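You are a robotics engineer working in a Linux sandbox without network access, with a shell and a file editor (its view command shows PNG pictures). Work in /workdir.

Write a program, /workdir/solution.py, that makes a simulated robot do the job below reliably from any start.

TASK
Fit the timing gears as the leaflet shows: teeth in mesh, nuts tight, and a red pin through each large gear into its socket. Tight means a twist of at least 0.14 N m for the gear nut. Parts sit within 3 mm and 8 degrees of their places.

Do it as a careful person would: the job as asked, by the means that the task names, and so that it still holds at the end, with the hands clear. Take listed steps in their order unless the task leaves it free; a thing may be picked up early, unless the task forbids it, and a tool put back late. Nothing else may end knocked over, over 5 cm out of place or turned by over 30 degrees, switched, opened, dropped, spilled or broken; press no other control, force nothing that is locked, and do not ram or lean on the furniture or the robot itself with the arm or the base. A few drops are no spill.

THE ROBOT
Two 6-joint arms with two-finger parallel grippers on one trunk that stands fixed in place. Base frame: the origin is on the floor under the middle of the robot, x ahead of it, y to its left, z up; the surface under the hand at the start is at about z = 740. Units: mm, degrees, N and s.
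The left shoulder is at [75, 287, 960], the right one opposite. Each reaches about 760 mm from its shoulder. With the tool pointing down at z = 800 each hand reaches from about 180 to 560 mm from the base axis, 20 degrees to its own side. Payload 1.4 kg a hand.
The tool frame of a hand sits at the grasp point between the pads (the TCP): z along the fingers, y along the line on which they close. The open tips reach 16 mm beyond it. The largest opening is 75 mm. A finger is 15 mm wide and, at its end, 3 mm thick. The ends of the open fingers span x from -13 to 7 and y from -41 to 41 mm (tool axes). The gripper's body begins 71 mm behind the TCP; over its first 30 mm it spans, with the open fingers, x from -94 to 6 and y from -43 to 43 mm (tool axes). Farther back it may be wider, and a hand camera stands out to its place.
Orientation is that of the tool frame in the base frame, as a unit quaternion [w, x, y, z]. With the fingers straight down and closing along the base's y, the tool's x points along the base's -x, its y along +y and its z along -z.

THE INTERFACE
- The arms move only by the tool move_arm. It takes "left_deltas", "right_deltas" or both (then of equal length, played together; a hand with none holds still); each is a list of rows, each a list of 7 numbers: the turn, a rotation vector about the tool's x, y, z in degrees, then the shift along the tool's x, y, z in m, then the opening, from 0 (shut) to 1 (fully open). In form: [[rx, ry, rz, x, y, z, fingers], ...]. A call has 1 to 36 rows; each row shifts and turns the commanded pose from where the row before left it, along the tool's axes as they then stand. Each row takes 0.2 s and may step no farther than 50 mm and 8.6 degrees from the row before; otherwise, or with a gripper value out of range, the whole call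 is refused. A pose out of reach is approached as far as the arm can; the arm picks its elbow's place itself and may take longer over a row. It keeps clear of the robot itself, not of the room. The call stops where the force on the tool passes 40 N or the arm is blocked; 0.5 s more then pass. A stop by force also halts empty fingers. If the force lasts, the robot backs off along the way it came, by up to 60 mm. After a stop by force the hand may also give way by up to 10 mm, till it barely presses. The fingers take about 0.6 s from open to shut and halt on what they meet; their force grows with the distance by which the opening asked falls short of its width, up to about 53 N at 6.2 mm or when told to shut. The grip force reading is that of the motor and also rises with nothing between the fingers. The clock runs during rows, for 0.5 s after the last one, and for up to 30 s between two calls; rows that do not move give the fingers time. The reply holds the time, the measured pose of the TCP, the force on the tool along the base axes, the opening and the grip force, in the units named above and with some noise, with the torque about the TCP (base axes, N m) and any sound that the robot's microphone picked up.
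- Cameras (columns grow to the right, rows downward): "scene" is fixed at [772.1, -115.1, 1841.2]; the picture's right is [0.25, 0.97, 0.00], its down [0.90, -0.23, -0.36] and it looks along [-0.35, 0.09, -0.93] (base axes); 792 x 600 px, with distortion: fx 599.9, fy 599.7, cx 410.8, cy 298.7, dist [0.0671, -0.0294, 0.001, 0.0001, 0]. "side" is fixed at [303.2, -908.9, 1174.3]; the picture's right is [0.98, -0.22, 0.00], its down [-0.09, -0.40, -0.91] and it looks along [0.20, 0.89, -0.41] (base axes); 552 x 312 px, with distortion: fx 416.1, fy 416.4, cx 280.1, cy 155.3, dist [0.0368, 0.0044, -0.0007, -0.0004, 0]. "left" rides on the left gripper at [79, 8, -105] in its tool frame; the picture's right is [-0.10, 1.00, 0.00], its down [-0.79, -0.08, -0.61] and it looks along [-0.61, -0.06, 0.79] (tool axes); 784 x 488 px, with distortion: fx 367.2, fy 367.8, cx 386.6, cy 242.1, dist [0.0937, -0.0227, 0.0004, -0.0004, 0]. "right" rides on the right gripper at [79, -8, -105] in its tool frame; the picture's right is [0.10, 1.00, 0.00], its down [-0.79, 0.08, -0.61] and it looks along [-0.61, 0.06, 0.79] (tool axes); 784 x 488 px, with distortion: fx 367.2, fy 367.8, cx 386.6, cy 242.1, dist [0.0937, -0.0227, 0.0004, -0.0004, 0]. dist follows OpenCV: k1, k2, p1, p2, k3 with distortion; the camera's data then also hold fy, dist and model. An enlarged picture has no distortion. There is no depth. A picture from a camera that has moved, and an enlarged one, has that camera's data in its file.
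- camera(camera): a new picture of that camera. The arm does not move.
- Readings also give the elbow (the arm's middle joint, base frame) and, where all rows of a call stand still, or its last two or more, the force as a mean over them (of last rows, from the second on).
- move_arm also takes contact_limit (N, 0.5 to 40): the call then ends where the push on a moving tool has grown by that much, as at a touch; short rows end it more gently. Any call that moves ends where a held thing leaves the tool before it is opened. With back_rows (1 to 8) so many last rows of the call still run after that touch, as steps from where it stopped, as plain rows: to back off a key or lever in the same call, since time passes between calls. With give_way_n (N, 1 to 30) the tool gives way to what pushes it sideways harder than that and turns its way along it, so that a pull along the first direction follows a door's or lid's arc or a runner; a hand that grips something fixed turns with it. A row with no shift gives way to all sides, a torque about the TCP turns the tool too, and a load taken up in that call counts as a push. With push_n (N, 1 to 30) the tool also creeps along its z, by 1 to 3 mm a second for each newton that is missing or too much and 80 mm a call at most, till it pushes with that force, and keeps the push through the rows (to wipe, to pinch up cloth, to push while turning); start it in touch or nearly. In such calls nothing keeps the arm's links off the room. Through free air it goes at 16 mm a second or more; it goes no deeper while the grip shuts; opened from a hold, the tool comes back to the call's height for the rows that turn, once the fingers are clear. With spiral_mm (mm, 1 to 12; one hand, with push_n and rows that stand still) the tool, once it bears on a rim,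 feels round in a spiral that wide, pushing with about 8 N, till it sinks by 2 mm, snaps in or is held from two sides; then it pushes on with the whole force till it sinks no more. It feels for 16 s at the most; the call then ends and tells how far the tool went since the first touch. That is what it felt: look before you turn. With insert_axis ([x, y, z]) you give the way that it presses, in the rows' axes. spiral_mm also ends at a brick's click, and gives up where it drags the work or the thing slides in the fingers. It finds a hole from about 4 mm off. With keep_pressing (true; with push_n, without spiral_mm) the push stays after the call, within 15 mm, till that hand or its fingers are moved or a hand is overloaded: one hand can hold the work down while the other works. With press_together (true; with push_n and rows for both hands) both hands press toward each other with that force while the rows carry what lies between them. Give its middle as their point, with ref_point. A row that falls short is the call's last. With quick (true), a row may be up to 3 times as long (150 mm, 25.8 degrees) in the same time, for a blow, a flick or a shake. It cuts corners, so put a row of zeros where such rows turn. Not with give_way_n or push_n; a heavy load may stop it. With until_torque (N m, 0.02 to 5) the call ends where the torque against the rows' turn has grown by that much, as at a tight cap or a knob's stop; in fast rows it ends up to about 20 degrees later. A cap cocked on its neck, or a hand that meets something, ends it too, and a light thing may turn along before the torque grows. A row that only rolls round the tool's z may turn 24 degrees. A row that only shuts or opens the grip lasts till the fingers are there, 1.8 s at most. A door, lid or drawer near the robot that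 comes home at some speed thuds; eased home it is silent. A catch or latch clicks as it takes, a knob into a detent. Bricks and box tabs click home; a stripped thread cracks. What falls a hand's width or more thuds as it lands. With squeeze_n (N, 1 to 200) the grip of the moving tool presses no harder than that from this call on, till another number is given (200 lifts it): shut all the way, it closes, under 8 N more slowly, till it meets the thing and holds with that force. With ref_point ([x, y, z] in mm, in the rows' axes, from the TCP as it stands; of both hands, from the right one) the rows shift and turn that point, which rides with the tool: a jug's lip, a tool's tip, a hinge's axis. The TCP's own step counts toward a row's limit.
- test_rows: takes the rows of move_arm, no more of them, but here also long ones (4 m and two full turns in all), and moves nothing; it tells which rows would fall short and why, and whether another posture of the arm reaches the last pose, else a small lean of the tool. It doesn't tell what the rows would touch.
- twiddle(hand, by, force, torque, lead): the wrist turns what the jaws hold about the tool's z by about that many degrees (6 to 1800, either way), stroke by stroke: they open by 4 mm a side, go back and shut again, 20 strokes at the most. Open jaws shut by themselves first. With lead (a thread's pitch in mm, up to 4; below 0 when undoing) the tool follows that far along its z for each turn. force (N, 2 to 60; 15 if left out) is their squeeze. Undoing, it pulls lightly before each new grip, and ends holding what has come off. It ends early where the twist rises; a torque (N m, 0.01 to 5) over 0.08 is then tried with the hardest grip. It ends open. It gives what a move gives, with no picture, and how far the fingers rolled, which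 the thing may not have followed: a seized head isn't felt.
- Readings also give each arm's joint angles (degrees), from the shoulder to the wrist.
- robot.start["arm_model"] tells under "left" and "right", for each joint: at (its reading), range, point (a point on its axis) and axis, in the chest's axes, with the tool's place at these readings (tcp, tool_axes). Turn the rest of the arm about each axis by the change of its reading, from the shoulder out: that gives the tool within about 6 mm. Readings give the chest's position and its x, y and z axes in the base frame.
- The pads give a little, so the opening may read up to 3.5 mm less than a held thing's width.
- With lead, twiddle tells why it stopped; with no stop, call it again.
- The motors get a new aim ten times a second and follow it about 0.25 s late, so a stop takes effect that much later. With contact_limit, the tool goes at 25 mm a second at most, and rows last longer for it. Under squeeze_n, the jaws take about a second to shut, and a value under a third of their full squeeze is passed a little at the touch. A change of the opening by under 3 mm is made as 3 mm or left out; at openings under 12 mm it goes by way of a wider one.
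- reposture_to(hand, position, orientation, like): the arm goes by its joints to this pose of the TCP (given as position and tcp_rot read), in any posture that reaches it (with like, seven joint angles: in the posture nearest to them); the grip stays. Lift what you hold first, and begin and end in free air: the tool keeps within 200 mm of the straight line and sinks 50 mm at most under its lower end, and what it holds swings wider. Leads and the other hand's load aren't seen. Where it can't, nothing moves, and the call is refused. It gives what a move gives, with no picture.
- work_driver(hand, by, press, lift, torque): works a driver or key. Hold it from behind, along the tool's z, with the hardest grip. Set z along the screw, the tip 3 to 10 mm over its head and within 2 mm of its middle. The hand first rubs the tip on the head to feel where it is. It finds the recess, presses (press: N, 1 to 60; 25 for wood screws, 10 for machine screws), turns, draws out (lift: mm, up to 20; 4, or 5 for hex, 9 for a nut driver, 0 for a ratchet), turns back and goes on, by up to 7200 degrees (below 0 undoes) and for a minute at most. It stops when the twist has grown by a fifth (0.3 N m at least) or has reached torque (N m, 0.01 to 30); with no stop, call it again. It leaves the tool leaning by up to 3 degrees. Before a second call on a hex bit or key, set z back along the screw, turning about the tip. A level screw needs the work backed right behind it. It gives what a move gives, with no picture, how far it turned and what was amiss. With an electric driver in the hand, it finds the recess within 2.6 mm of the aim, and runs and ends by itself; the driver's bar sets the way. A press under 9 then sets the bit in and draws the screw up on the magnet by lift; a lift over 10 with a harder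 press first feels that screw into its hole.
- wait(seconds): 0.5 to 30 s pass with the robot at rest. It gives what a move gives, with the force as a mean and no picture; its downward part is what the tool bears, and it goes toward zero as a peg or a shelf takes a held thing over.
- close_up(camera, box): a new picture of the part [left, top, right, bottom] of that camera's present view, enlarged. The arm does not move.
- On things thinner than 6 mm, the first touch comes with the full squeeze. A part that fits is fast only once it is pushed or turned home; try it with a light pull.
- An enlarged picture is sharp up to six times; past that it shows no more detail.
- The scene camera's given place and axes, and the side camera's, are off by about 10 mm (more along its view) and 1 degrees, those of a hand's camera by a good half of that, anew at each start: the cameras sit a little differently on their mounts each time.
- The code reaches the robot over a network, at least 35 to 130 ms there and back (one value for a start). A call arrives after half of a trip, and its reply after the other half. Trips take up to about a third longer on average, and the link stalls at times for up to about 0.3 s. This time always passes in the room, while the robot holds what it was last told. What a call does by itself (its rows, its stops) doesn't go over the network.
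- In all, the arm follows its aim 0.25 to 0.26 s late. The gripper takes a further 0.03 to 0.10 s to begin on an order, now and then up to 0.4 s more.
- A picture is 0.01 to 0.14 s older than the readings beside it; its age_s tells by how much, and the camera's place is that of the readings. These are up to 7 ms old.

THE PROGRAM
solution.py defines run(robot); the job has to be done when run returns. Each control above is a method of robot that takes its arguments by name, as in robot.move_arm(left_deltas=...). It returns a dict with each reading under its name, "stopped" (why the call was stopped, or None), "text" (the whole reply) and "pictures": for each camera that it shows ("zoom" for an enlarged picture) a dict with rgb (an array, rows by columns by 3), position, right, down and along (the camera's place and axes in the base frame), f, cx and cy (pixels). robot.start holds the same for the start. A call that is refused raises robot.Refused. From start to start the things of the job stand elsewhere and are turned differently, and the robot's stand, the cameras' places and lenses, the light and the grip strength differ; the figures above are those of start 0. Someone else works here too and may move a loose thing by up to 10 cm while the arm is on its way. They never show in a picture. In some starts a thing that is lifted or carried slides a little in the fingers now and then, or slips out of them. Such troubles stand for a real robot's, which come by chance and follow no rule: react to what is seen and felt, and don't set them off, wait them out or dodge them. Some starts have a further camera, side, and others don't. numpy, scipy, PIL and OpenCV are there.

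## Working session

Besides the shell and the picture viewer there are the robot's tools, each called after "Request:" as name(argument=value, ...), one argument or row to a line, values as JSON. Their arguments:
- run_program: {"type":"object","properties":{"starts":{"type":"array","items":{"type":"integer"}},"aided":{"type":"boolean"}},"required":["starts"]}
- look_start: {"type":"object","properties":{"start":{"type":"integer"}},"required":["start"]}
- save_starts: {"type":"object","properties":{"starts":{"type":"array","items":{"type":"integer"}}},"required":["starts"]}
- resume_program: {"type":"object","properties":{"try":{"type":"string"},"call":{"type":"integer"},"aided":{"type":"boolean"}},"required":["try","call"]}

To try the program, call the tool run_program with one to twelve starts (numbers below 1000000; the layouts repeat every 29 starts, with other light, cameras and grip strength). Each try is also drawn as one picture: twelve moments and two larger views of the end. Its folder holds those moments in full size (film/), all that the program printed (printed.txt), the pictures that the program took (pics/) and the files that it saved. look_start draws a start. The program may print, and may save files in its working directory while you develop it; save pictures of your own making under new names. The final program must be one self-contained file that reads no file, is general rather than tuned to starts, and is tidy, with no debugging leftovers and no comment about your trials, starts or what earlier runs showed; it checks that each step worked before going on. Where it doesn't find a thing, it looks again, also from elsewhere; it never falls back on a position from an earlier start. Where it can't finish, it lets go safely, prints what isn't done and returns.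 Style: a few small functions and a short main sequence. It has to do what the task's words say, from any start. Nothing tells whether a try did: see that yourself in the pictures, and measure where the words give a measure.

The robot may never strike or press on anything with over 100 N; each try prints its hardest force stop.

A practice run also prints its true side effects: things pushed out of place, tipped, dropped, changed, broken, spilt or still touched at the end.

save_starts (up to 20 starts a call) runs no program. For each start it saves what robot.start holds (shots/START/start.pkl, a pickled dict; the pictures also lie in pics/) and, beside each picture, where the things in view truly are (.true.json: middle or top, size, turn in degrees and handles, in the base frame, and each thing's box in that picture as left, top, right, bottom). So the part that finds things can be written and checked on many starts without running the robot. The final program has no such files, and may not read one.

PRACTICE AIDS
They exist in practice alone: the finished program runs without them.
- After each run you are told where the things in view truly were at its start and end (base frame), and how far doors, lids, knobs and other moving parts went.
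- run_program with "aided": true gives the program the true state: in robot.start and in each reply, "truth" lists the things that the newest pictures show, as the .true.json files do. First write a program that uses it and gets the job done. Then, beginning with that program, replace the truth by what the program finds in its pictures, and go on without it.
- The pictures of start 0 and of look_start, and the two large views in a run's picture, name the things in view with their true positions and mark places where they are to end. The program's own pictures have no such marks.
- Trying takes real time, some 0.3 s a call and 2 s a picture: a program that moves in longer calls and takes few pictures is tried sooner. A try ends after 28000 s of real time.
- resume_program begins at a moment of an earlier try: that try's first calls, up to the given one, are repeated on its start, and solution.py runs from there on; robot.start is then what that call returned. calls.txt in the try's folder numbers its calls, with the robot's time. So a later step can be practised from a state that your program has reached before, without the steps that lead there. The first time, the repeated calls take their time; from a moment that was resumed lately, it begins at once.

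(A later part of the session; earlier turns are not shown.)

```bash
cd /workdir; cat src/g_survey.py src/h_plan.py
```

```text
# ---------------------------------------------------------------- the bench and what lies on it

CELL, LEVEL = 0.8, 14.0  # the top view's mm per pixel, and the height of its plane


class TopView(View):
    """The table as seen from straight above, put together from enlarged pictures of one camera."""

    def __init__(self, camera, spots, radius):
        views = [camera.look(spot, radius) for spot in spots]
        self.camera, self.eye, self.cache = camera, camera.pose(), {}
        self.corner = np.min(spots, 0) + [-radius, -radius, LEVEL]
        cells = np.indices(((np.ptp(spots, axis=0)[:2] + 2 * radius) / CELL).astype(int)).transpose(1, 2, 0)
        points = apply(inv(self.eye), self.corner + CELL * cells @ np.eye(2, 3)).astype(np.float32)
        self.rgb, best = np.zeros(points.shape, np.uint8), np.ones(points.shape[:2])
        for view in views:
            uv = view.pixels(points).astype(np.float32)
            outward = abs(2 * uv / view.size - 1).max(-1) + cv2.remap(view.covered, uv, None, cv2.INTER_NEAREST)
            better = outward < best
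            self.rgb[better], best[better] = cv2.remap(view.rgb, uv, None, cv2.INTER_LINEAR)[better], outward[better]
        self.seen = best < 1
        self.sort_colours()

    def sort_colours(self):
        """Tells the green of the table, blue and red apart, whatever the camera's colour cast."""
        smooth = cv2.blur(self.rgb, (3, 3)) + np.float32(6)
        tint = np.log(smooth[..., 1:2] / smooth[..., ::2])
        samples = tint[self.seen][::50]
        tint -= samples[np.argsort(samples.sum(1))[len(samples) * 6 // 10:len(samples) * 8 // 10 + 1]].mean(0)
        self.table, self.blue = (self.seen & (norm(tint - at, axis=2) < r) for at, r in ((0, 0.16), ((0, -0.28), 0.12)))
        self.red = self.seen & (tint[..., 0] < -0.6) & (tint[..., 1] < 0.2)

    def point(self, cells, z):
        """The points at height z that these cells show."""
        eye = self.camera.pose()
        rays = apply(eye @ inv(self.eye), self.corner + CELL * np.asarray(cells) @ np.eye(2, 3)) - eye[:3, 3]
        return eye[:3, 3] + rays * (z - eye[2, 3]) / rays[..., 2:]

    def around(self, image, cell, radius):
        """The image's values on a circle."""
        cells = cell + polar(radius / CELL, np.arange(0, 360, 10))[:, :2]
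        return image[tuple(np.clip(cells, 0, np.array(image.shape[:2]) - 1).round().astype(int).T)]

    def matches(self, shape, level, turns, shrink=1):
        """Where the shape's edges of this level lie along the picture's, best first: (cell, turn)."""
        keep, grain, scores = abs(shape.points[:, 2] - level) < 1, self.grain(shrink), []
        half = int(norm(shape.points[keep, :2], axis=1).max() / CELL / shrink) + 2
        for turn in turns:
            points, (dx, dy, _) = shape.points[keep] @ rot(Z, -turn), (shape.tangents[keep] @ rot(Z, -turn)).T
            kernel = np.zeros((2 * half + 1, 2 * half + 1, 2), np.float32)
            cells = np.round(points[:, :2] / CELL / shrink).astype(int) + half
            np.add.at(kernel, tuple(cells.T), np.c_[dx * dx - dy * dy, -2 * dx * dy] / len(cells))
            scores.append(sum(cv2.filter2D(grain[..., k], -1, kernel[..., k]) for k in (0, 1)))
        best, turn = np.max(scores, 0), np.argmax(scores, 0)
        peaks = np.argwhere((best == cv2.dilate(best, np.ones((half, half)))) & (best > 0.45 * best.max()))
        peaks = sorted(map(tuple, peaks), key=lambda peak: -best[peak])
        return [((np.array(peak) + 0.5) * shrink - 0.5, turns[turn[peak]]) for peak in peaks]

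    def blobs(self, mask, least, most):
        """The patches of a mask whose area lies within bounds: (cell, direction of the long axis)."""
        _, labels, stats, _ = cv2.connectedComponentsWithStats(mask.astype(np.uint8))
        for label in np.flatnonzero((least < stats[:, -1] * CELL ** 2) & (stats[:, -1] * CELL ** 2 < most)):
            cells = np.argwhere(labels == label)
            yield cells.mean(0), long_axis(cells)

    def sightings(self, kind):
        """For each cell that may show such a part, the poses that it may have. A washer's x axis is along its rack."""
        if kind is PIN:
            for cell, way in self.blobs(self.red, 70, 900):
                lying = [upright(self.point(cell, 7), way + turn) @ pose(rot(Y, 90), -38 * X) for turn in (0, 180)]
                yield cell, [shift(self.point(cell, 42) - 42 * Z), *lying]
            return
        for cell, turn in self.matches(kind.shape, kind.face, np.arange(5) * kind.period / 5 if kind.period else [0]):
            base = 0
            if kind is WASHER and self.around(self.blue, cell, 20).mean() > 0.1:
                rack = np.argwhere(self.blue)
                base, turn = RACK_TOP, long_axis(rack[norm(rack - cell, axis=1) < 60 / CELL])
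            if self.around(self.blue, cell, 0.7 * kind.radius).mean() < 0.5:
                yield cell, [upright(self.point(cell, base + kind.face) - kind.face * Z, turn)]

    def ground(self, known):
        """What stands on the table besides the known rings, as rings, and its free places (x, y, room)."""
        step, disc = 15, cv2.getStructuringElement(cv2.MORPH_ELLIPSE, (7, 7))
        table, blue, seen = (cv2.blur(mask.astype(np.float32), (9, 9))[::step, ::step] > 0.5
                             for mask in (self.table, self.blue, self.seen))
        _, labels, stats, _ = cv2.connectedComponentsWithStats(table.astype(np.uint8))
        table = labels == 1 + stats[1:, -1].argmax()
        points = self.point(step * np.indices(table.shape).transpose(1, 2, 0), 5)[..., :2]
        other = np.maximum.accumulate(table) & ~table & (gap(points, known) > 10)
        tall = cv2.morphologyEx((other | ~seen).astype(np.uint8), cv2.MORPH_OPEN, disc) * seen
        tops = np.where(tall, 2.7 * step * CELL * np.cumsum(tall, 0), 16 * (blue & other))
        room = cv2.distanceTransform(np.pad(table, 1).astype(np.uint8), cv2.DIST_L2, 5)[1:-1, 1:-1] * step * CELL
        clutter = [(*at, -1, 7, 0, top) for at, top in zip(points[tops > 0], tops[tops > 0])]
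        return clutter, np.dstack([points, room])[::4, ::4].reshape(-1, 3)


def long_axis(cells):
    return bearing(np.linalg.eigh(np.cov(cells.T))[1][:, 1])


def gap(points, rings):
    """How far each point is from the nearest ring, seen from above."""
    rings = np.reshape(rings, (-1, 6))
    return (norm(points[..., None, :2] - rings[:, :2], axis=-1) - rings[:, 3]).min(-1)


class Bench:
    """What is known of the work: the case's pose, the loose parts, the fitted ones, and what else is in the way."""

    def __init__(self, robot):
        self.scene, self.arms = Camera(robot, 'scene'), [Arm(robot, 'left'), Arm(robot, 'right')]
        self.case, self.loose, self.fitted, self.clutter, self.places = None, [], {}, [], np.zeros((0, 3))
        self.setbacks = 0  # how often the present step has gone wrong

    def parts(self):
        return [*self.loose, *self.fitted.values()]

    def missing(self, kind):
        return kind.count - sum(part.kind is kind for part in self.parts())

    def on_case(self, rings):
        return [(*apply(self.case, [x, y, 0])[:2], *rest) for x, y, *rest in rings]

    def rings(self, but=None):
        """The case's studs and the parts, but for one and for what is in a hand."""
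        others = [part for part in self.parts() if part not in (but, *(arm.part for arm in self.arms))]
        return self.on_case(CASE.rings) + [ring for part in others for ring in part.rings()]

    def tray(self):
        """Rings that hold the case's floor and rim."""
        return self.on_case([(*at, -1, 62 if name in SOCKETS else 42, 0, 17) for name, at in STUDS.items()]
                            + [(x, y, -1, 42, 0, 17) for x, y in ((45, 0), (-20, 45), (-20, -45))])

    def seats(self, at, z, yaws=range(0, 360, 10)):
        return np.array([self.case @ upright((*at, z), yaw) for yaw in yaws])


def turned_to_hole(view, eye, T):
    """A large gear's pose, turned by whole teeth so that its x axis runs through the red ring round its hole."""
    poses, redness = [T @ upright((0, 0, 0), turn) for turn in np.arange(0, 359, LARGE.period)], []
    ring = polar(5.9, np.arange(0, 360, 15), FACE) + PIN_CIRCLE * X
    for turned in poses:
        red, green, _ = view.colours(apply(inv(eye) @ turned, ring)).T
        redness.append(np.sum(red + 6 > 1.5 * (green + 6)))
    return poses[np.argmax(redness)] if max(redness) > 6 else T


def inspect(bench, camera, part, sigma, guesses=None):
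    """Looks at a part that lies within sigma (across, up, tilt) of its pose, or of a guess, and notes its pose."""
    kind, (across, up, tilt), guesses = part.kind, sigma, part.kind.turns(guesses or [part.T])
    view = camera.look(part.middle(), max(kind.radius, kind.height / 2) + 10 + 3 * across)
    spin = 5 if max(map(tilt_of, guesses)) > 60 else kind.period / 12 + 0.01
    score, T = camera.locate(view, kind.shape, guesses, [across, across, up, tilt, tilt, spin], bench.rings(part))
    if score < GOOD_FIT:
        raise Trouble(f'the {kind.name} is not where it should be')
    if kind.period:
        turn = yaw_of(inv(part.T) @ T)
        T = T @ upright((0, 0, 0), wrap(turn, kind.period) - turn)
    part.T = turned_to_hole(view, camera.pose(), T) if kind is LARGE else T
    return score


def inspect_loose(bench, camera, part, across, guesses=None):
    """The same for a part that rests somewhere. A washer may have tipped off its block on the rack, or fallen."""
    if part.kind is WASHER and part.middle()[2] > 5:
        flat = upright(part.middle() - 2 * Z, yaw_of(part.T))
        tipped = [about(part.middle(), rot(polar(1, way), 30)) @ flat for way in range(0, 360, 90)]
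        score = inspect(bench, camera, part, (across, across, 2 * across), [part.T, flat, *tipped] * (across > 3))
        if part.middle()[2] > 5:
            return score
        part.T, guesses = shift(part.middle() * [1, 1, 0]), None
    on_table = gap(part.middle(), bench.tray()) > 0
    return inspect(bench, camera, part, (across, 0.2, 0.1) if on_table else (across, 3, 3), guesses)


def find_case(bench, top):
    for cell, turn in top.matches(CASE, 16.6, np.arange(-180, 180, 4), 3)[:3]:
        guess = upright(top.point(cell, 16.6) - 16.6 * Z, turn)
        view = top.camera.look(guess[:3, 3], 160)
        score, T = top.camera.locate(view, CASE, [guess], [20, 20, 0.1, 0.03, 0.03, 2])
        if score >= GOOD_FIT:
            bench.case = upright(T[:3, 3] * [1, 1, 0], yaw_of(T))
            top.camera.locate(view, CASE, [bench.case], FIXED)
            return


def find_parts(bench, top):
    """Takes a closer look at whatever on the table resembles a missing part."""
    for kind in KINDS:
        looks = bench.missing(kind) + 4
        for cell, guesses in top.sightings(kind) if bench.missing(kind) else ():
            part = Part(kind, guesses[0])
            beside = top.around(top.table, cell, kind.radius + 14)
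            if beside.mean() < 0.25 or gap(top.point(cell, LEVEL), bench.rings() + bench.tray()) < 3:
                continue
            with suppress(Trouble):
                if inspect_loose(bench, top.camera, part, 4, guesses) > 0.55:
                    inner, outer = (top.around(top.rgb, cell, r) for r in (0.75 * kind.radius, kind.radius + 14))
                    part.shade = np.median(inner) / np.median(outer[beside])
                    bench.loose.append(part)
            looks -= 1
            if not looks or not bench.missing(kind):
                break


def survey(bench):
    """With the arms out of the way, finds all that the scene camera shows."""
    for part in list(bench.loose):
        try:
            inspect_loose(bench, bench.scene, part, 2)
        except Trouble:
            bench.loose.remove(part)
    top = TopView(bench.scene, [(x, y, 0) for x in (340, 640) for y in (-480, -160, 160, 480)], 200)
    if bench.case is None:
        find_case(bench, top)
    if bench.case is not None:
        find_parts(bench, top)
        bench.clutter, bench.places = top.ground(bench.rings() + bench.tray())


# ---------------------------------------------------------------- planning

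CARRY = 78.0  # the height at which what hangs lowest clears the studs and the standing pins
PITCHES = [-40, -25, -12, 0, 8, 16, 24, 30, 35, 40, 44, 48, 51, 53, 55, 56, 57, 58]
OPEN_TO_TAKE, OPEN_TO_LEAVE = 14, 7
BEAM = 150, 425, 95  # the upper front corner of the beam that bears the arms
PARK = np.array([-70.0, -25, 100, 70, 90, 0])


def grasp_pose(pinch, yaw, pitch):
    """The tool's pose with its fingertips at height pinch on the z axis."""
    R, lean = tool_turn(yaw, pitch), np.sin(np.radians(pitch))
    return pose(R, (pinch + (FINGER_FRONT - 3 * lean) * abs(lean)) * Z - R @ [3 * lean, 0, 16])


def grasps_for(kind, T, floor=0.0):
    """The tool poses, in its frame, that grip a part which lies at T over a floor, and what speaks against each."""
    if tilt_of(T) > 60:
        frame = inv(T) @ upright(apply(T, (kind.pinch + 2) * Z), bearing(T[:3, 2]))
        yaws, pinch, highest = (0, 180), -4.5, -2
    else:
        frame, yaws, pinch, highest = np.eye(4), range(0, 360, 10), kind.pinch, max(kind.height - 3, 1)
    grasps, faults = [], []
    for yaw, pitch in itertools.product(yaws, PITCHES):
        height = max(pinch, max(floor + 0.5, 2.4 * (pitch - 53)) - (T @ frame)[2, 3])  # keeps the camera off the table
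        if height <= highest:
            grasps.append(frame @ grasp_pose(height, yaw, pitch))
            faults.append((np.degrees((T @ grasps[-1])[2, 1]) / 5) ** 2)
            if kind is NUT:  # it is gripped by its flats
                faults[-1] += (wrap(yaw, NUT.period) / 5) ** 2
            if kind is WASHER and height < 0:  # the corners of the block under it would be pinched too
                faults[-1] += 20 * np.exp(-((abs(wrap(yaw, 180)) - 64) / 11) ** 2)
    return np.reshape(grasps, (-1, 4, 4)), np.array(faults)


def slant(grasps):
    """What speaks against pushing an upright part in with these grasps."""
    return ((180 - tilt_of(grasps)) / 26) ** 4


def strain(arm, T):
    """How awkward tool poses are for the arm; infinite where its joints can't take them."""
    q = arm.rough_readings(T)
    spare = np.minimum(q - LIMITS[0], LIMITS[1] - q).min(-1)
    cost = (q[..., 5] / 60) ** 2 + ((q[..., 4] - 90) / 40) ** 2 + ((180 - tilt_of(T)) / 24) ** 2
    return np.where(spare < 3, np.inf, cost + 30 / np.maximum(spare, 3))


def effort(arm, places, grasps):
    """The strain of coming straight down to a part at each of the places, with each of the grasps."""
    raised = places.copy()
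    raised[..., 2, 3] = CARRY + 3
    return np.maximum(*(strain(arm, T[..., None, :, :] @ grasps) for T in (places, raised)))


def clear_of_body(arm, q):
    """How far the hand, at these readings, keeps from the robot's beam and from the arm's own base."""
    points = apply(arm.chain(q)[0], [(-36, 0, -40), (79, 0, -105), (0, 0, 0)]) * [1, arm.side, 1]
    return min(*norm(np.maximum(points - BEAM, 0), axis=1) - (88, 44, 43), norm(points[1] - (60, 300, 208)) - 100)


def route(arm, goal):
    """A path to these readings that doesn't sink on the way, and turns round the base with the hand drawn in."""
    ends = arm.q, goal
    floor = min(arm.lowest(arm.chain(q)[0]) for q in ends)
    drawn_in = min(ends, key=lambda q: norm(arm.chain(q)[0][:2, 3] - arm.root[:2]))
    for postures in [drawn_in] * int(abs(goal[0] - arm.q[0]) > 10), [PARK]:
        stops = [arm.q, *(np.r_[q[0], posture[1:]] for posture in postures for q in ends), goal]
        poses = [arm.chain(q)[0] for a, b in zip(stops, stops[1:]) for q in arm.sweep(a, b)]
        path = [np.clip(arm.solve(shift(max(floor - arm.lowest(T), 0) * Z) @ T), *LIMITS) for T in poses]
        if min(clear_of_body(arm, q) for q in path) > 0:
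            break
    return path


class Room:
    """The room round a hand at this opening, which may touch one part, and reach down beside a washer's block."""

    def __init__(self, bench, arm, opening, part=None):
        fingers = [np.linspace(block[:4], block[4:], 5).reshape(-1, 3) for block in finger_blocks(opening)]
        body = list(itertools.product(np.linspace(-94, 6, 6), np.linspace(-43, 43, 5), [-71]))
        camera = apply(arm.mount, list(itertools.product((-12, 0, 12), (-12, 0, 12), (-23, -11, 1))))
        self.fingers = np.vstack(fingers + [(rim[::4] + rim[3::4]) / 2 for rim in fingers])
        self.arm, self.body = arm, np.vstack([body, camera])
        clutter = [ring for ring in bench.clutter if ring[5] > 16 or not part or part.kind is not WASHER]
        self.rings = np.array(bench.rings(part) + bench.tray() + clutter)

    def crowding(self, T):
        """How near the hand at T comes to other things, the table and the robot; infinite where it is too near."""
        fingers, body, rings = apply(T, self.fingers), apply(T, self.body), self.rings
        points, room = np.vstack([fingers, body]), min(10, body[:, 2].min() + 4.5)
        if T[0, 3] < 400:
            readings = self.arm.rough_readings(np.array([T, shift(CARRY * Z) @ T]))
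            room = min(room, *(clear_of_body(self.arm, q) for q in readings))
        near = (rings[:, 5] > points[:, 2].min() - 10) & (norm(rings[:, :2] - T[:2, 3], axis=1) < rings[:, 3] + 170)
        x, y, _, radius, _, top = rings[near].T
        beside = np.hypot(points[:, :1] - x, points[:, 1:2] - y) - radius
        room = np.maximum(beside, points[:, 2:] - top).min(initial=room)
        return np.inf if room < 1.5 or fingers[:, 2].min() < 0 else 20 / room - 2


def best_goal(bench, arm, part, grasps, goals, costs=0):
    """The best (cost, grasp, goal) to put a part down with, given what each goal and grasp cost beforehand."""
    room = Room(bench, arm, part.kind.width + OPEN_TO_LEAVE, part)
    costs, best = costs + effort(arm, goals, grasps), (np.inf, None, None)
    for index in np.argsort(costs, None)[:2000]:
        goal, grasp = divmod(index, len(grasps))
        if costs[goal, grasp] >= best[0]:
            break
        cost = costs[goal, grasp] + room.crowding(goals[goal] @ grasps[grasp])
        if cost < best[0]:
            best = cost, grasps[grasp], goals[goal]
    return best


def best_move(bench, part, goals, later=None):
    """The best (cost, grasp, goal, arm) to take a part to a goal with, given what each goal costs later on."""
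    moves, on_case = [], gap(part.middle(), bench.tray()) < 0
    grasps, faults = grasps_for(part.kind, part.T, on_case * part.T[2, 3])
    faults += bench.setbacks * np.random.default_rng(bench.setbacks).uniform(0, 3, len(faults))  # try another way
    later = slant(grasps) * (tilt_of(part.T) < 60) if later is None else later
    for arm in bench.arms:
        costs, room = faults + effort(arm, part.T, grasps), Room(bench, arm, part.kind.width + OPEN_TO_TAKE, part)
        for k in np.flatnonzero(costs < np.inf):
            costs[k] += room.crowding(part.T @ grasps[k])
        usable = costs < np.inf
        moves.append((*best_goal(bench, arm, part, grasps[usable], goals, (costs + later)[..., usable]), arm))
    return min(moves, key=lambda move: move[0])


def stance_of(kind, T):
    """The pose in which a part that is held or lies like T rests on the table's origin."""
    if tilt_of(T) < 60:
        return np.eye(4)
    return pose(rot(Y, 90) @ rot(Z, -bearing(-T[2, :2])), (-kind.height / 2, 0, kind.radius))


def resting_poses(bench, part, stance):
    """Poses in which the part could rest on a free place of the table, turned every way."""
    reach = max(part.kind.radius, part.kind.height / 2)
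    free = (bench.places[:, 2] > reach + 20) & (gap(bench.places, bench.rings(part)) > reach + 30)
    places = bench.places[free & (norm(bench.places[:, :2] - (400, 0), np.inf, 1) < 400)]
    poses = [upright((x, y, 0), yaw) @ stance for x, y, _ in places for yaw in range(0, 360, 45)]
    return np.reshape(poses, (-1, 4, 4))


def best_stop(bench, part, goals):
    """The best (cost, grasp, stop, arm) to take a part to a place on the table, on its way to one of the goals."""
    stance = stance_of(part.kind, part.T)
    stops, (grasps, faults) = resting_poses(bench, part, stance), grasps_for(part.kind, stance)
    faults += slant(grasps) * (tilt_of(part.T) < 60)
    later = [effort(arm, stops, grasps) + faults + effort(arm, goals, grasps).min(0) for arm in bench.arms]
    return best_move(bench, part, stops, np.min(later, (0, 2))[:, None] + 3)


def plan_move(bench, part, goals):
    """How to take a part to a goal, or first to a place from where that is easier: (arm, grasp, goal, direct)."""
    cost, grasp, goal, arm = best_move(bench, part, goals)
    if cost > 14:
        total, first_grasp, stop, first_arm = best_stop(bench, part, goals)
        if total < cost and best_move(bench, Part(part.kind, stop), goals)[0] <= cost - 6:
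            return first_arm, first_grasp, stop, False
    if cost == np.inf:
        raise Trouble(f'no hand can take the {part.kind.name} to its place')
    return arm, grasp, goal, True


def plan_strokes(bench, nut):
    """How to turn a nut down its stud: (arm, pitch, first yaw, last yaw)."""
    ends = np.array([shift((*nut.T[:2, 3], z)) for z in (THREAD_START, NUT_SEAT)])
    plans = []
    for arm, pitch in itertools.product(bench.arms, range(0, 50, 5)):
        yaws, room = bearing(nut.T[:3, 3] - arm.root) + np.arange(-120, 121, 10), Room(bench, arm, 31, nut)
        grasps = np.array([grasp_pose(NUT.pinch, yaw, pitch) for yaw in yaws])
        costs = effort(arm, ends, grasps).max(0)
        for k in np.flatnonzero(costs < np.inf):
            costs[k] += room.crowding(ends[1] @ grasps[k])
        for steps, last in itertools.product((6, 12, 18), range(len(yaws))):
            if last + steps < len(yaws):
                first = last + steps
                plans.append((costs[last:first + 1].max() + 60 / steps, arm, pitch, yaws[first], yaws[last]))
    cost, *plan = min(plans, key=lambda plan: plan[0])
    if cost == np.inf:
        raise Trouble('no hand can turn the nut')
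    return plan


def vantage(bench, arm, point, turn, pitch, height):
    """A tool pose, with the fingertips at this height, from which the arm's camera sees a point; or None."""
    room = Room(bench, arm, 75)
    for pitch in range(pitch, 50, 5):
        R = tool_turn(bearing(point - arm.root) + turn, pitch)
        eye, ray = R @ arm.mount[:3, 3], R @ arm.mount[:3, :3] @ [0, -0.27, 1]
        T = pose(R, point + ray * (height - 16 * R[2, 2] + eye[2] - point[2]) / ray[2] - eye)
        if strain(arm, T) < 8 and room.crowding(T) < 0.1:
            return T
    return None
```

```bash
cd /workdir; cat src/i_skills.py src/j_steps.py
```

```text
# ---------------------------------------------------------------- moving and handling

def rise(arm):
    """Goes straight up to carrying height; tells whether it got there."""
    lack = CARRY - arm.lowest(arm.tool())
    return lack < 6 or arm.go(shift(lack * Z) @ arm.tool())


def swing(arm, goal):
    """Goes to these readings, above all that stands on the bench."""
    for _ in range(3):
        rise(arm)
        if arm.follow(route(arm, goal)):
            return
        check_grip(arm)
    raise Trouble('the arm is held up')


def park(arm):
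    if abs(arm.q - PARK).max() > 5:
        swing(arm, PARK)


def travel(bench, arm, T, opening=None):
    """Parks the other arm, and brings this one to T."""
    for other in bench.arms:
        if other is not arm:
            park(other)
    rise(arm)
    arm.opening = arm.opening if opening is None else opening
    swing(arm, arm.readings_for(T))


def hover(bench, arm, T, opening=None):
    """Brings the arm to carrying height straight above T."""
    travel(bench, arm, shift((CARRY + 2 - arm.lowest(T)) * Z) @ T, opening)


def see_case(bench, arm, at=(0, 0), radius=110):
    """Corrects what is known of the arm's pose by a look at the case."""
    view = arm.look(apply(bench.case, [0.6 * at[0], 0.6 * at[1], 25]), radius)
    for hull in arm.part.hulls() if arm.part else ():
        view.cover(apply(inv(arm.eye()) @ arm.hold, hull))
    return arm.locate(view, CASE, [bench.case], FIXED, bench.rings()[len(CASE.rings):])[0] >= GOOD_FIT


def calibrate(bench, arm):
    """Learns where the arm's camera sits from the fingers, and the joints' errors from views of the case."""
    for opening in (75, 30):
        arm.grip(opening)
        view = arm.look(apply(arm.tool(), 5 * Z), 45)
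        view.covered[:] = 0
        arm.locate(view, finger_outline(arm.width), [np.eye(4)], FIXED, held=True)
    good = 0
    for turn, pitch, height in (35, 15, 150), (-35, 15, 130), (0, 30, 110), (0, 5, 100), (15, 20, 170), (-15, 20, 170):
        T = vantage(bench, arm, bench.case[:3, 3] + 20 * Z, turn, pitch, height)
        if T is not None:
            travel(bench, arm, T, 75)
            good += see_case(bench, arm, radius=150)
        if good == 4:
            return
    if good < 2:
        raise Trouble(f"the {arm.name} hand's camera doesn't find the case")


def check_grip(arm):
    if arm.part and not -3.5 < arm.width - arm.part.kind.width < 2.5:
        raise Trouble(f'the {arm.part.kind.name} is not in the grip')


def see_held(bench, arm):
    """Looks how the part lies in the hand."""
    check_grip(arm)
    kind = arm.part.kind
    view = arm.look(apply(arm.held(), kind.height / 2 * Z), max(kind.radius, kind.height / 2) + 14)
    score, hold = arm.locate(view, kind.shape, [arm.hold], (1.5, 0.4, 1.5, 1, 2, 1), bench.rings(), held=True)
    if score < 0.7:
        guesses = kind.turns([arm.hold]) if kind is NUT else [arm.hold]
        slid = arm.locate(view, kind.shape, guesses, (5, 1, 5, 2, 10, 2), bench.rings(), held=True)
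        score, hold = slid if slid[0] > score + 0.1 else (score, hold)
    if score < GOOD_FIT:
        raise Trouble(f'the {kind.name} has shifted in the grip')
    arm.hold = hold


def grasp_part(bench, arm, part, grasp):
    """Comes down from above the part and shuts the fingers on it."""
    arm.go(shift((part.kind.height - part.kind.pinch + 8) * Z) @ part.T @ grasp)
    inspect_loose(bench, arm, part, 2)
    arm.go(part.T @ grasp, 8)
    if arm.settle(part.T @ grasp, 1.2) > 4:
        raise Trouble(f"the fingers don't get round the {part.kind.name}")
    arm.grip(0, 4)
    arm.part, arm.hold = part, inv(grasp)
    if part.kind is NUT and tilt_of(part.T) < 60:
        arm.hold = arm.hold @ upright((0, 0, 0), wrap(yaw_of(grasp), NUT.period))
    check_grip(arm)


def pick_up(bench, part, goals):
    """Lifts a part, for one of the goals or for a stop on the way there: (arm, goal, direct)."""
    for across in (4, 2):
        arm, grasp, goal, direct = plan_move(bench, part, goals)
        hover(bench, arm, part.T @ grasp, part.kind.width + OPEN_TO_TAKE)
        inspect_loose(bench, arm, part, across)
    grasp_part(bench, arm, part, grasp)
    arm.load = part.kind.weight
    if not rise(arm):
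        let_go(arm)
        raise Trouble(f'the {part.kind.name} is caught on something')
    see_held(bench, arm)
    return arm, goal, direct


def over(arm, goal, z):
    """The tool's pose with the held part at height z over its goal."""
    return shift((z - goal[2, 3]) * Z) @ goal @ inv(arm.hold)


def press(arm, poses, force=0.0):
    """Leads the tool through poses in which the held part may meet something, and bear on it with a force."""
    path, start, arm.load = [], arm.tool(), arm.part.kind.weight - force
    for T in poses:
        path, start = path + arm.line(start, T, 3, 2), T
    arm.follow(path, free=False, rest=1)
    check_grip(arm)


def let_go(arm):
    """Takes the load off, opens the fingers a little and rises."""
    if arm.part:
        arm.part.T = arm.held()
    arm.load = 0
    arm.follow([arm.q], free=False)
    arm.grip(min(arm.width + 1 + OPEN_TO_LEAVE, 75))
    arm.part = None
    rise(arm)


def set_down(bench, arm, goal):
    """Puts the held part down on the table."""
    part = arm.part
    hover(bench, arm, goal @ inv(arm.hold))
    with suppress(Trouble):
        see_held(bench, arm)
    arm.go(over(arm, goal, goal[2, 3] + 8))
    press(arm, [over(arm, goal, goal[2, 3] - 1.5)], part.kind.weight + 0.5)
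    let_go(arm)
    part.T = shift((part.T[:3, 3] - goal[:3, 3]) * [1, 1, 0]) @ goal


def carry(bench, part, goals):
    """Ends with the part in a hand, which can put it down at one of the goals: (arm, goal)."""
    for _ in range(4):
        arm, goal, direct = pick_up(bench, part, goals)
        if direct:
            return arm, goal
        set_down(bench, arm, goal)
    raise Trouble(f'the {part.kind.name} is out of reach')


def bring(bench, kind, goals):
    """Brings the nearest loose part of a kind, or the brighter large gear, above one of the goals: (arm, goal)."""
    parts = [part for part in bench.loose if part.kind is kind]
    if not parts or kind is LARGE and bench.missing(kind):
        raise Trouble(f'the {kind.name} is not to be found')
    part = min(parts, key=lambda part: -part.shade if kind is LARGE else norm(part.T[:2, 3] - goals[0][:2, 3]))
    if tilt_of(part.T) > 60:
        set_down(bench, *carry(bench, part, resting_poses(bench, part, np.eye(4))))
    arm, goal = carry(bench, part, goals)
    if effort(arm, goal, inv(arm.hold)[None])[0] > 25:
        cost, _, goal = best_goal(bench, arm, part, inv(arm.hold)[None], goals)
        if cost == np.inf:
            raise Trouble(f'the {kind.name} has shifted in the grip')
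    hover(bench, arm, goal @ inv(arm.hold))
    see_held(bench, arm)
    see_case(bench, arm, apply(inv(bench.case), goal[:3, 3]))
    return arm, goal


def height_seen(bench, arm, goal):
    """The height of the held part, after a look at it and at the case."""
    see_held(bench, arm)
    see_case(bench, arm, apply(inv(bench.case), goal[:3, 3]))
    return arm.held()[2, 3]


def sink(bench, arm, goal, rim, radius):
    """Lowers the held part past a rim; if it comes to rest on it, rubs it round. Tells whether it has gone in."""
    steps = np.linspace(0, 1, 28)[1:]
    for spiral in [], polar(radius * np.sin(np.pi * steps), 1080 * steps):
        if len(spiral):
            press(arm, [shift(offset) @ over(arm, goal, rim - 1.5) for offset in spiral], 1.5)
        press(arm, [over(arm, goal, rim - 7)])
        if arm.held()[2, 3] < rim - 5 or height_seen(bench, arm, goal) < rim - 3:
            return True
    return False


def enter(bench, arm, goal, rim, within):
    """Aims the held part that closely at its goal, and takes it down past a rim."""
    for radius in 2.5, 4, 6:
        arm.go(over(arm, goal, rim + 4), 8)
        height_seen(bench, arm, goal)
        arm.settle(over(arm, goal, rim + 3), within)
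        if sink(bench, arm, goal, rim, radius):
            return
    raise Trouble(f"the {arm.part.kind.name} doesn't go in")


def drive_home(bench, arm, goal):
    """Presses the held part down to its goal. For as long as it sticks, rocks it, bears down harder and grips anew."""
    part, grasp = arm.part, inv(arm.hold)
    for force, rock in (1.5, 0), (2, 3), (3, 7), (7, 4), (13, 4), (20, 4), (26, 4), (32, 4), (37, 7):
        if force > 25:
            let_go(arm)
            part.T = upright((*goal[:2, 3], part.T[2, 3]), yaw_of(part.T))
            grasp_part(bench, arm, part, grasp)
        turns = (0, rock, -rock, 0) if rock else (0,)
        press(arm, [goal @ upright(-Z, turn) @ grasp for turn in turns], part.kind.weight + force)
        if force > 3:
            press(arm, [goal @ grasp], part.kind.weight + 2)
        with suppress(Trouble):
            if height_seen(bench, arm, goal) < goal[2, 3] + 1.2:
                return
    raise Trouble(f"the {part.kind.name} doesn't go home")


def see_fitted(bench, arm, part):
    """Looks at a part on the case, and returns its pose in the case's frame."""
    see_case(bench, arm, apply(inv(bench.case), part.T[:3, 3]))
    inspect(bench, arm, part, (1 if part.kind is WASHER else 0.4, 2.5, 1))
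    return inv(bench.case) @ part.T


def sits(bench, arm, part, seat, leeway):
    """Whether the part is on its seat, as seen from here or else from other places."""
    for turn in None, 25, -25:
        T = turn and vantage(bench, arm, seat, turn, 5, 100)
        if T is not None:
            travel(bench, arm, T, 75)
        part.T = upright(seat, yaw_of(part.T))
        with suppress(Trouble):
            see_fitted(bench, arm, part)
            if norm(part.T[:3, 3] - seat) < leeway and tilt_of(part.T) < 5:
                part.T = upright((*seat[:2], part.T[2, 3]), yaw_of(part.T))
                return True
    return False


def leave(bench, arm, name, seat, leeway=1.5):
    """Lets go of the part and makes sure that it sits on its seat."""
    part = arm.part
    let_go(arm)
    if not sits(bench, arm, part, seat, leeway):
        raise Trouble(f"the {part.kind.name} doesn't sit in its place")
    bench.loose.remove(part)
    bench.fitted[name] = part


def put_aside(bench, arm):
    """Puts the held part on a free place of the table; from a little above it where the fingers are in the way."""
    rise(arm)
    places = resting_poses(bench, arm.part, stance_of(arm.part.kind, arm.held()))
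    for drop in 0, 4, 12:
        cost, _, goal = best_goal(bench, arm, arm.part, inv(arm.hold)[None], shift(drop * Z) @ places)
        if cost < np.inf:
            return set_down(bench, arm, goal)


def free_hands(bench):
    """Puts down what the hands hold, opens them and parks the arms."""
    for arm in bench.arms:
        arm.load = 0
        if arm.part in bench.loose and arm.width > 5:
            with suppress(Trouble):
                put_aside(bench, arm)
        if arm.opening == 0:
            let_go(arm)
        park(arm)


# ---------------------------------------------------------------- the steps

def search(bench):
    """Finds the case and the parts; what the scene camera doesn't show, the hands' cameras look for."""
    survey(bench)
    if bench.case is None:
        raise Trouble('the timing case is not to be found')
    for arm, spot in itertools.product(bench.arms, itertools.product((330, 500, 670), (0, 200, 400, 600))):
        if not any(map(bench.missing, KINDS)):
            break
        point = np.array([spot[0], spot[1] * arm.side, 0])
        T = vantage(bench, arm, point, 0, 0, 200)
        if T is not None:
            travel(bench, arm, T, 75)
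            find_parts(bench, TopView(arm, [point], 150))


def get_ready(bench):
    free_hands(bench)
    search(bench)
    for arm in bench.arms:
        calibrate(bench, arm)


def fit_on_stud(bench, kind, stud, yaws, name):
    """Pushes a gear or the bush down its stud, turned by one of the yaws."""
    arm, goal = bring(bench, kind, bench.seats(STUDS[stud], BOSS, yaws))
    enter(bench, arm, goal, STUD_TIP, 1.5)
    enter(bench, arm, goal, SHOULDER, 1.0)
    drive_home(bench, arm, goal)
    leave(bench, arm, name, goal[:3, 3])


def fit_bush(bench):
    fit_on_stud(bench, BUSH, 'idler', range(0, 360, 10), 'bush')


def timing_error(bench, stud):
    """By how much a large gear is turned past where its hole lies over its socket."""
    return wrap(yaw_of(inv(bench.case) @ bench.fitted[stud].T) - bearing(np.subtract(SOCKETS[stud], STUDS[stud])))


def meshing_yaws(bench, stud, mate):
    """The turns of a gear at which its teeth fit between those of a fitted one."""
    way, gear = bearing(np.subtract(STUDS[stud], STUDS[mate])), bench.fitted[mate]
    phase = (way - yaw_of(inv(bench.case) @ gear.T)) / gear.kind.period
    return way + 180 + np.arange(0, 359, GEARS[stud].period) + (phase - 0.5) * GEARS[stud].period


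def fit_gear(bench, stud):
    """Fits a gear in mesh; the large ones have their holes over their sockets at the same time."""
    mate = {'cam': None, 'idler': 'cam'}.get(stud, 'idler')
    if stud not in bench.fitted:
        yaws = meshing_yaws(bench, stud, mate) if mate else None
        if stud in SOCKETS:
            aim = bearing(np.subtract(SOCKETS[stud], STUDS[stud]))
            yaws = [min(yaws, key=lambda yaw: abs(wrap(yaw - aim - timing_error(bench, 'cam')))) if mate else aim]
        fit_on_stud(bench, GEARS[stud], stud, yaws, stud)
    see_gears(bench)
    if stud == 'pump' and abs(timing_error(bench, 'pump') - timing_error(bench, 'cam')) > LARGE.period / 2:
        bench.loose.append(bench.fitted.pop('pump'))
        raise Trouble('the pump gear is out by a tooth')


def see_gears(bench):
    """Notes how the fitted gears are turned."""
    arm = max(bench.arms, key=lambda arm: abs(arm.q - PARK).max())
    T = vantage(bench, arm, bench.case[:3, 3] + 25 * Z, 20 * wrap(bench.setbacks, 3), 5, 120)
    if T is not None:
        travel(bench, arm, T, 75)
    see_case(bench, arm, radius=150)
    for stud in ('cam', 'idler', 'pump'):
        if stud in bench.fitted:
            inspect(bench, arm, bench.fitted[stud], (0.3, 0.5, 0.3))


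def fit_washer(bench, stud):
    """The fingertips reach below the washer, so it is let go just over the hub."""
    arm, goal = bring(bench, WASHER, bench.seats(STUDS[stud], SHOULDER + 5))
    enter(bench, arm, goal, STUD_TIP, 1.0)
    press(arm, [goal @ inv(arm.hold)])
    leave(bench, arm, f'{stud} washer', goal[:3, 3] - 5 * Z, 3.5)


def start_nut(bench, stud):
    arm, goal = bring(bench, NUT, bench.seats(STUDS[stud], THREAD_START))
    enter(bench, arm, goal, STUD_TIP, 0.8)
    press(arm, [goal @ upright(-Z) @ inv(arm.hold)], 3)
    leave(bench, arm, f'{stud} nut', goal[:3, 3], 2.5)


def arc(arm, nut, pitch, yaw, stride):
    """A path round the nut's axis to this yaw of the tool."""
    middle = bearing(nut.T[:3, 3] - arm.root)
    start = middle + wrap(yaw_of(arm.tool()) - middle)
    yaws = np.linspace(start, yaw, int(abs(yaw - start) / stride) + 2)[1:]
    return [arm.readings_for(shift(nut.T[:3, 3]) @ grasp_pose(NUT.pinch, yaw, pitch)) for yaw in yaws]


def stroke(arm, nut, pitch, first, last, slow):
    """Grips the nut by its flats and turns it clockwise till it resists: (how far it turned, whether it did)."""
    if slow:
        first = (first + last) / 2 + NUT.period / 2
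    start = first + 5 - (first + 5 - yaw_of(nut.T)) % NUT.period
    end, stride, torque = (max(start - 30, last - 5), 2.5, 0.3) if slow else (last - 5, 7.5, 0.25)
    arm.follow(arc(arm, nut, pitch, start, 7.5))
    arm.grip(0)
    gripped, arm.load = abs(arm.width - NUT.width + 0.5) < 2.5, -2
    resisted = gripped and not arm.follow(arc(arm, nut, pitch, end, stride), free=False, until_torque=torque)
    turned = (start - yaw_of(arm.tool()) + 30) % 360 - 30
    nut.T = shift(-turned / 360 * THREAD_PITCH * Z) @ nut.T @ upright((0, 0, 0), -turned)
    arm.load = 0
    arm.follow([arm.q], free=False)
    arm.grip(31)
    return turned, resisted


def tighten_nut(bench, stud):
    """Runs the nut down stroke by stroke; it is tight once it is seen on its seat and withstands a slow, hard pull."""
    nut, seated = bench.fitted[f'{stud} nut'], False
    arm, pitch, first, last = plan_strokes(bench, nut)
    hover(bench, arm, shift(nut.T[:3, 3]) @ grasp_pose(NUT.pinch, first, pitch), 31)
    see_fitted(bench, arm, nut)
    arm.go(shift(nut.T[:3, 3]) @ grasp_pose(NUT.pinch, first, pitch), 8)
    for count in range(4 + 3000 // round(first - last)):
        turned, resisted = stroke(arm, nut, pitch, first, last, slow=seated)
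        if count % 3 == 0 or resisted or turned < 40:
            nut.T = upright(bench.seats(STUDS[stud], see_fitted(bench, arm, nut)[2, 3])[0, :3, 3], yaw_of(nut.T))
        if seated and resisted:
            return rise(arm)
        seated = resisted and nut.T[2, 3] < NUT_SEAT + 1
    raise Trouble("the nut doesn't come tight")


def time_gears(bench, stud):
    """Turns the gears by a large one's hub till its hole lies over its socket."""
    gear = bench.fitted[stud]
    for _ in range(4):
        see_gears(bench)
        if abs(timing_error(bench, stud)) < 2:
            return
        goal = gear.T @ upright((0, 0, 0), -timing_error(bench, stud))
        cost, grasp, _, arm = best_move(bench, gear, goal[None])
        if cost == np.inf:
            break
        hover(bench, arm, gear.T @ grasp, LARGE.width + OPEN_TO_TAKE)
        grasp_part(bench, arm, gear, grasp)
        press(arm, [arm.tool() @ inv(grasp) @ inv(gear.T) @ goal @ grasp], LARGE.weight)
        let_go(arm)
    raise Trouble(f"the {stud} gear's hole doesn't come over its socket")


def fit_pin(bench, stud):
    """The pin is aimed at the gear's hole, and from there at the socket."""
    if 'cam pin' not in bench.fitted:
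        time_gears(bench, stud)
    arm, goal = bring(bench, PIN, bench.seats(SOCKETS[stud], FLOOR))
    inspect(bench, arm, bench.fitted[stud], (0.3, 0.5, 0.3))
    hole = apply(bench.fitted[stud].T, PIN_CIRCLE * X)
    enter(bench, arm, shift((hole - goal[:3, 3]) * [1, 1, 0]) @ goal, BOSS + FACE, 0.8)
    if not any(sink(bench, arm, goal, SOCKET_TOP, radius) for radius in (2.5, 4, 6)):
        raise Trouble("the pin doesn't go into its socket")
    drive_home(bench, arm, goal)
    leave(bench, arm, f'{stud} pin', goal[:3, 3])


def attempt(bench, step, *arguments):
    """Does a step; where it goes wrong, clears the hands, looks at the bench again and tries anew."""
    for bench.setbacks in range(5):
        with suppress(Trouble):
            return step(bench, *arguments)
        free_hands(bench)
        for arm in bench.arms:
            arm.P += np.diag(0.15 * ARM_SIGMA) ** 2
        search(bench)
    return step(bench, *arguments)


STEPS = [(get_ready,), (fit_bush,), *((fit_gear, stud) for stud in STUDS), *((fit_washer, stud) for stud in STUDS),
         *((step, stud) for stud in STUDS for step in (start_nut, tighten_nut)), *((fit_pin, stud) for stud in SOCKETS)]


def run(robot):
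    bench, steps = Bench(robot), list(STEPS)
    try:
        while steps:
            attempt(bench, *steps[0])
            del steps[0]
    except (Trouble, robot.Refused) as trouble:
        undone = [' '.join([step.__name__.replace('_', ' '), *arguments]) for step, *arguments in steps]
        print(f'Stopped because {trouble}. Not done: {", ".join(undone)}.')
    with suppress(Trouble, robot.Refused):
        free_hands(bench)
```

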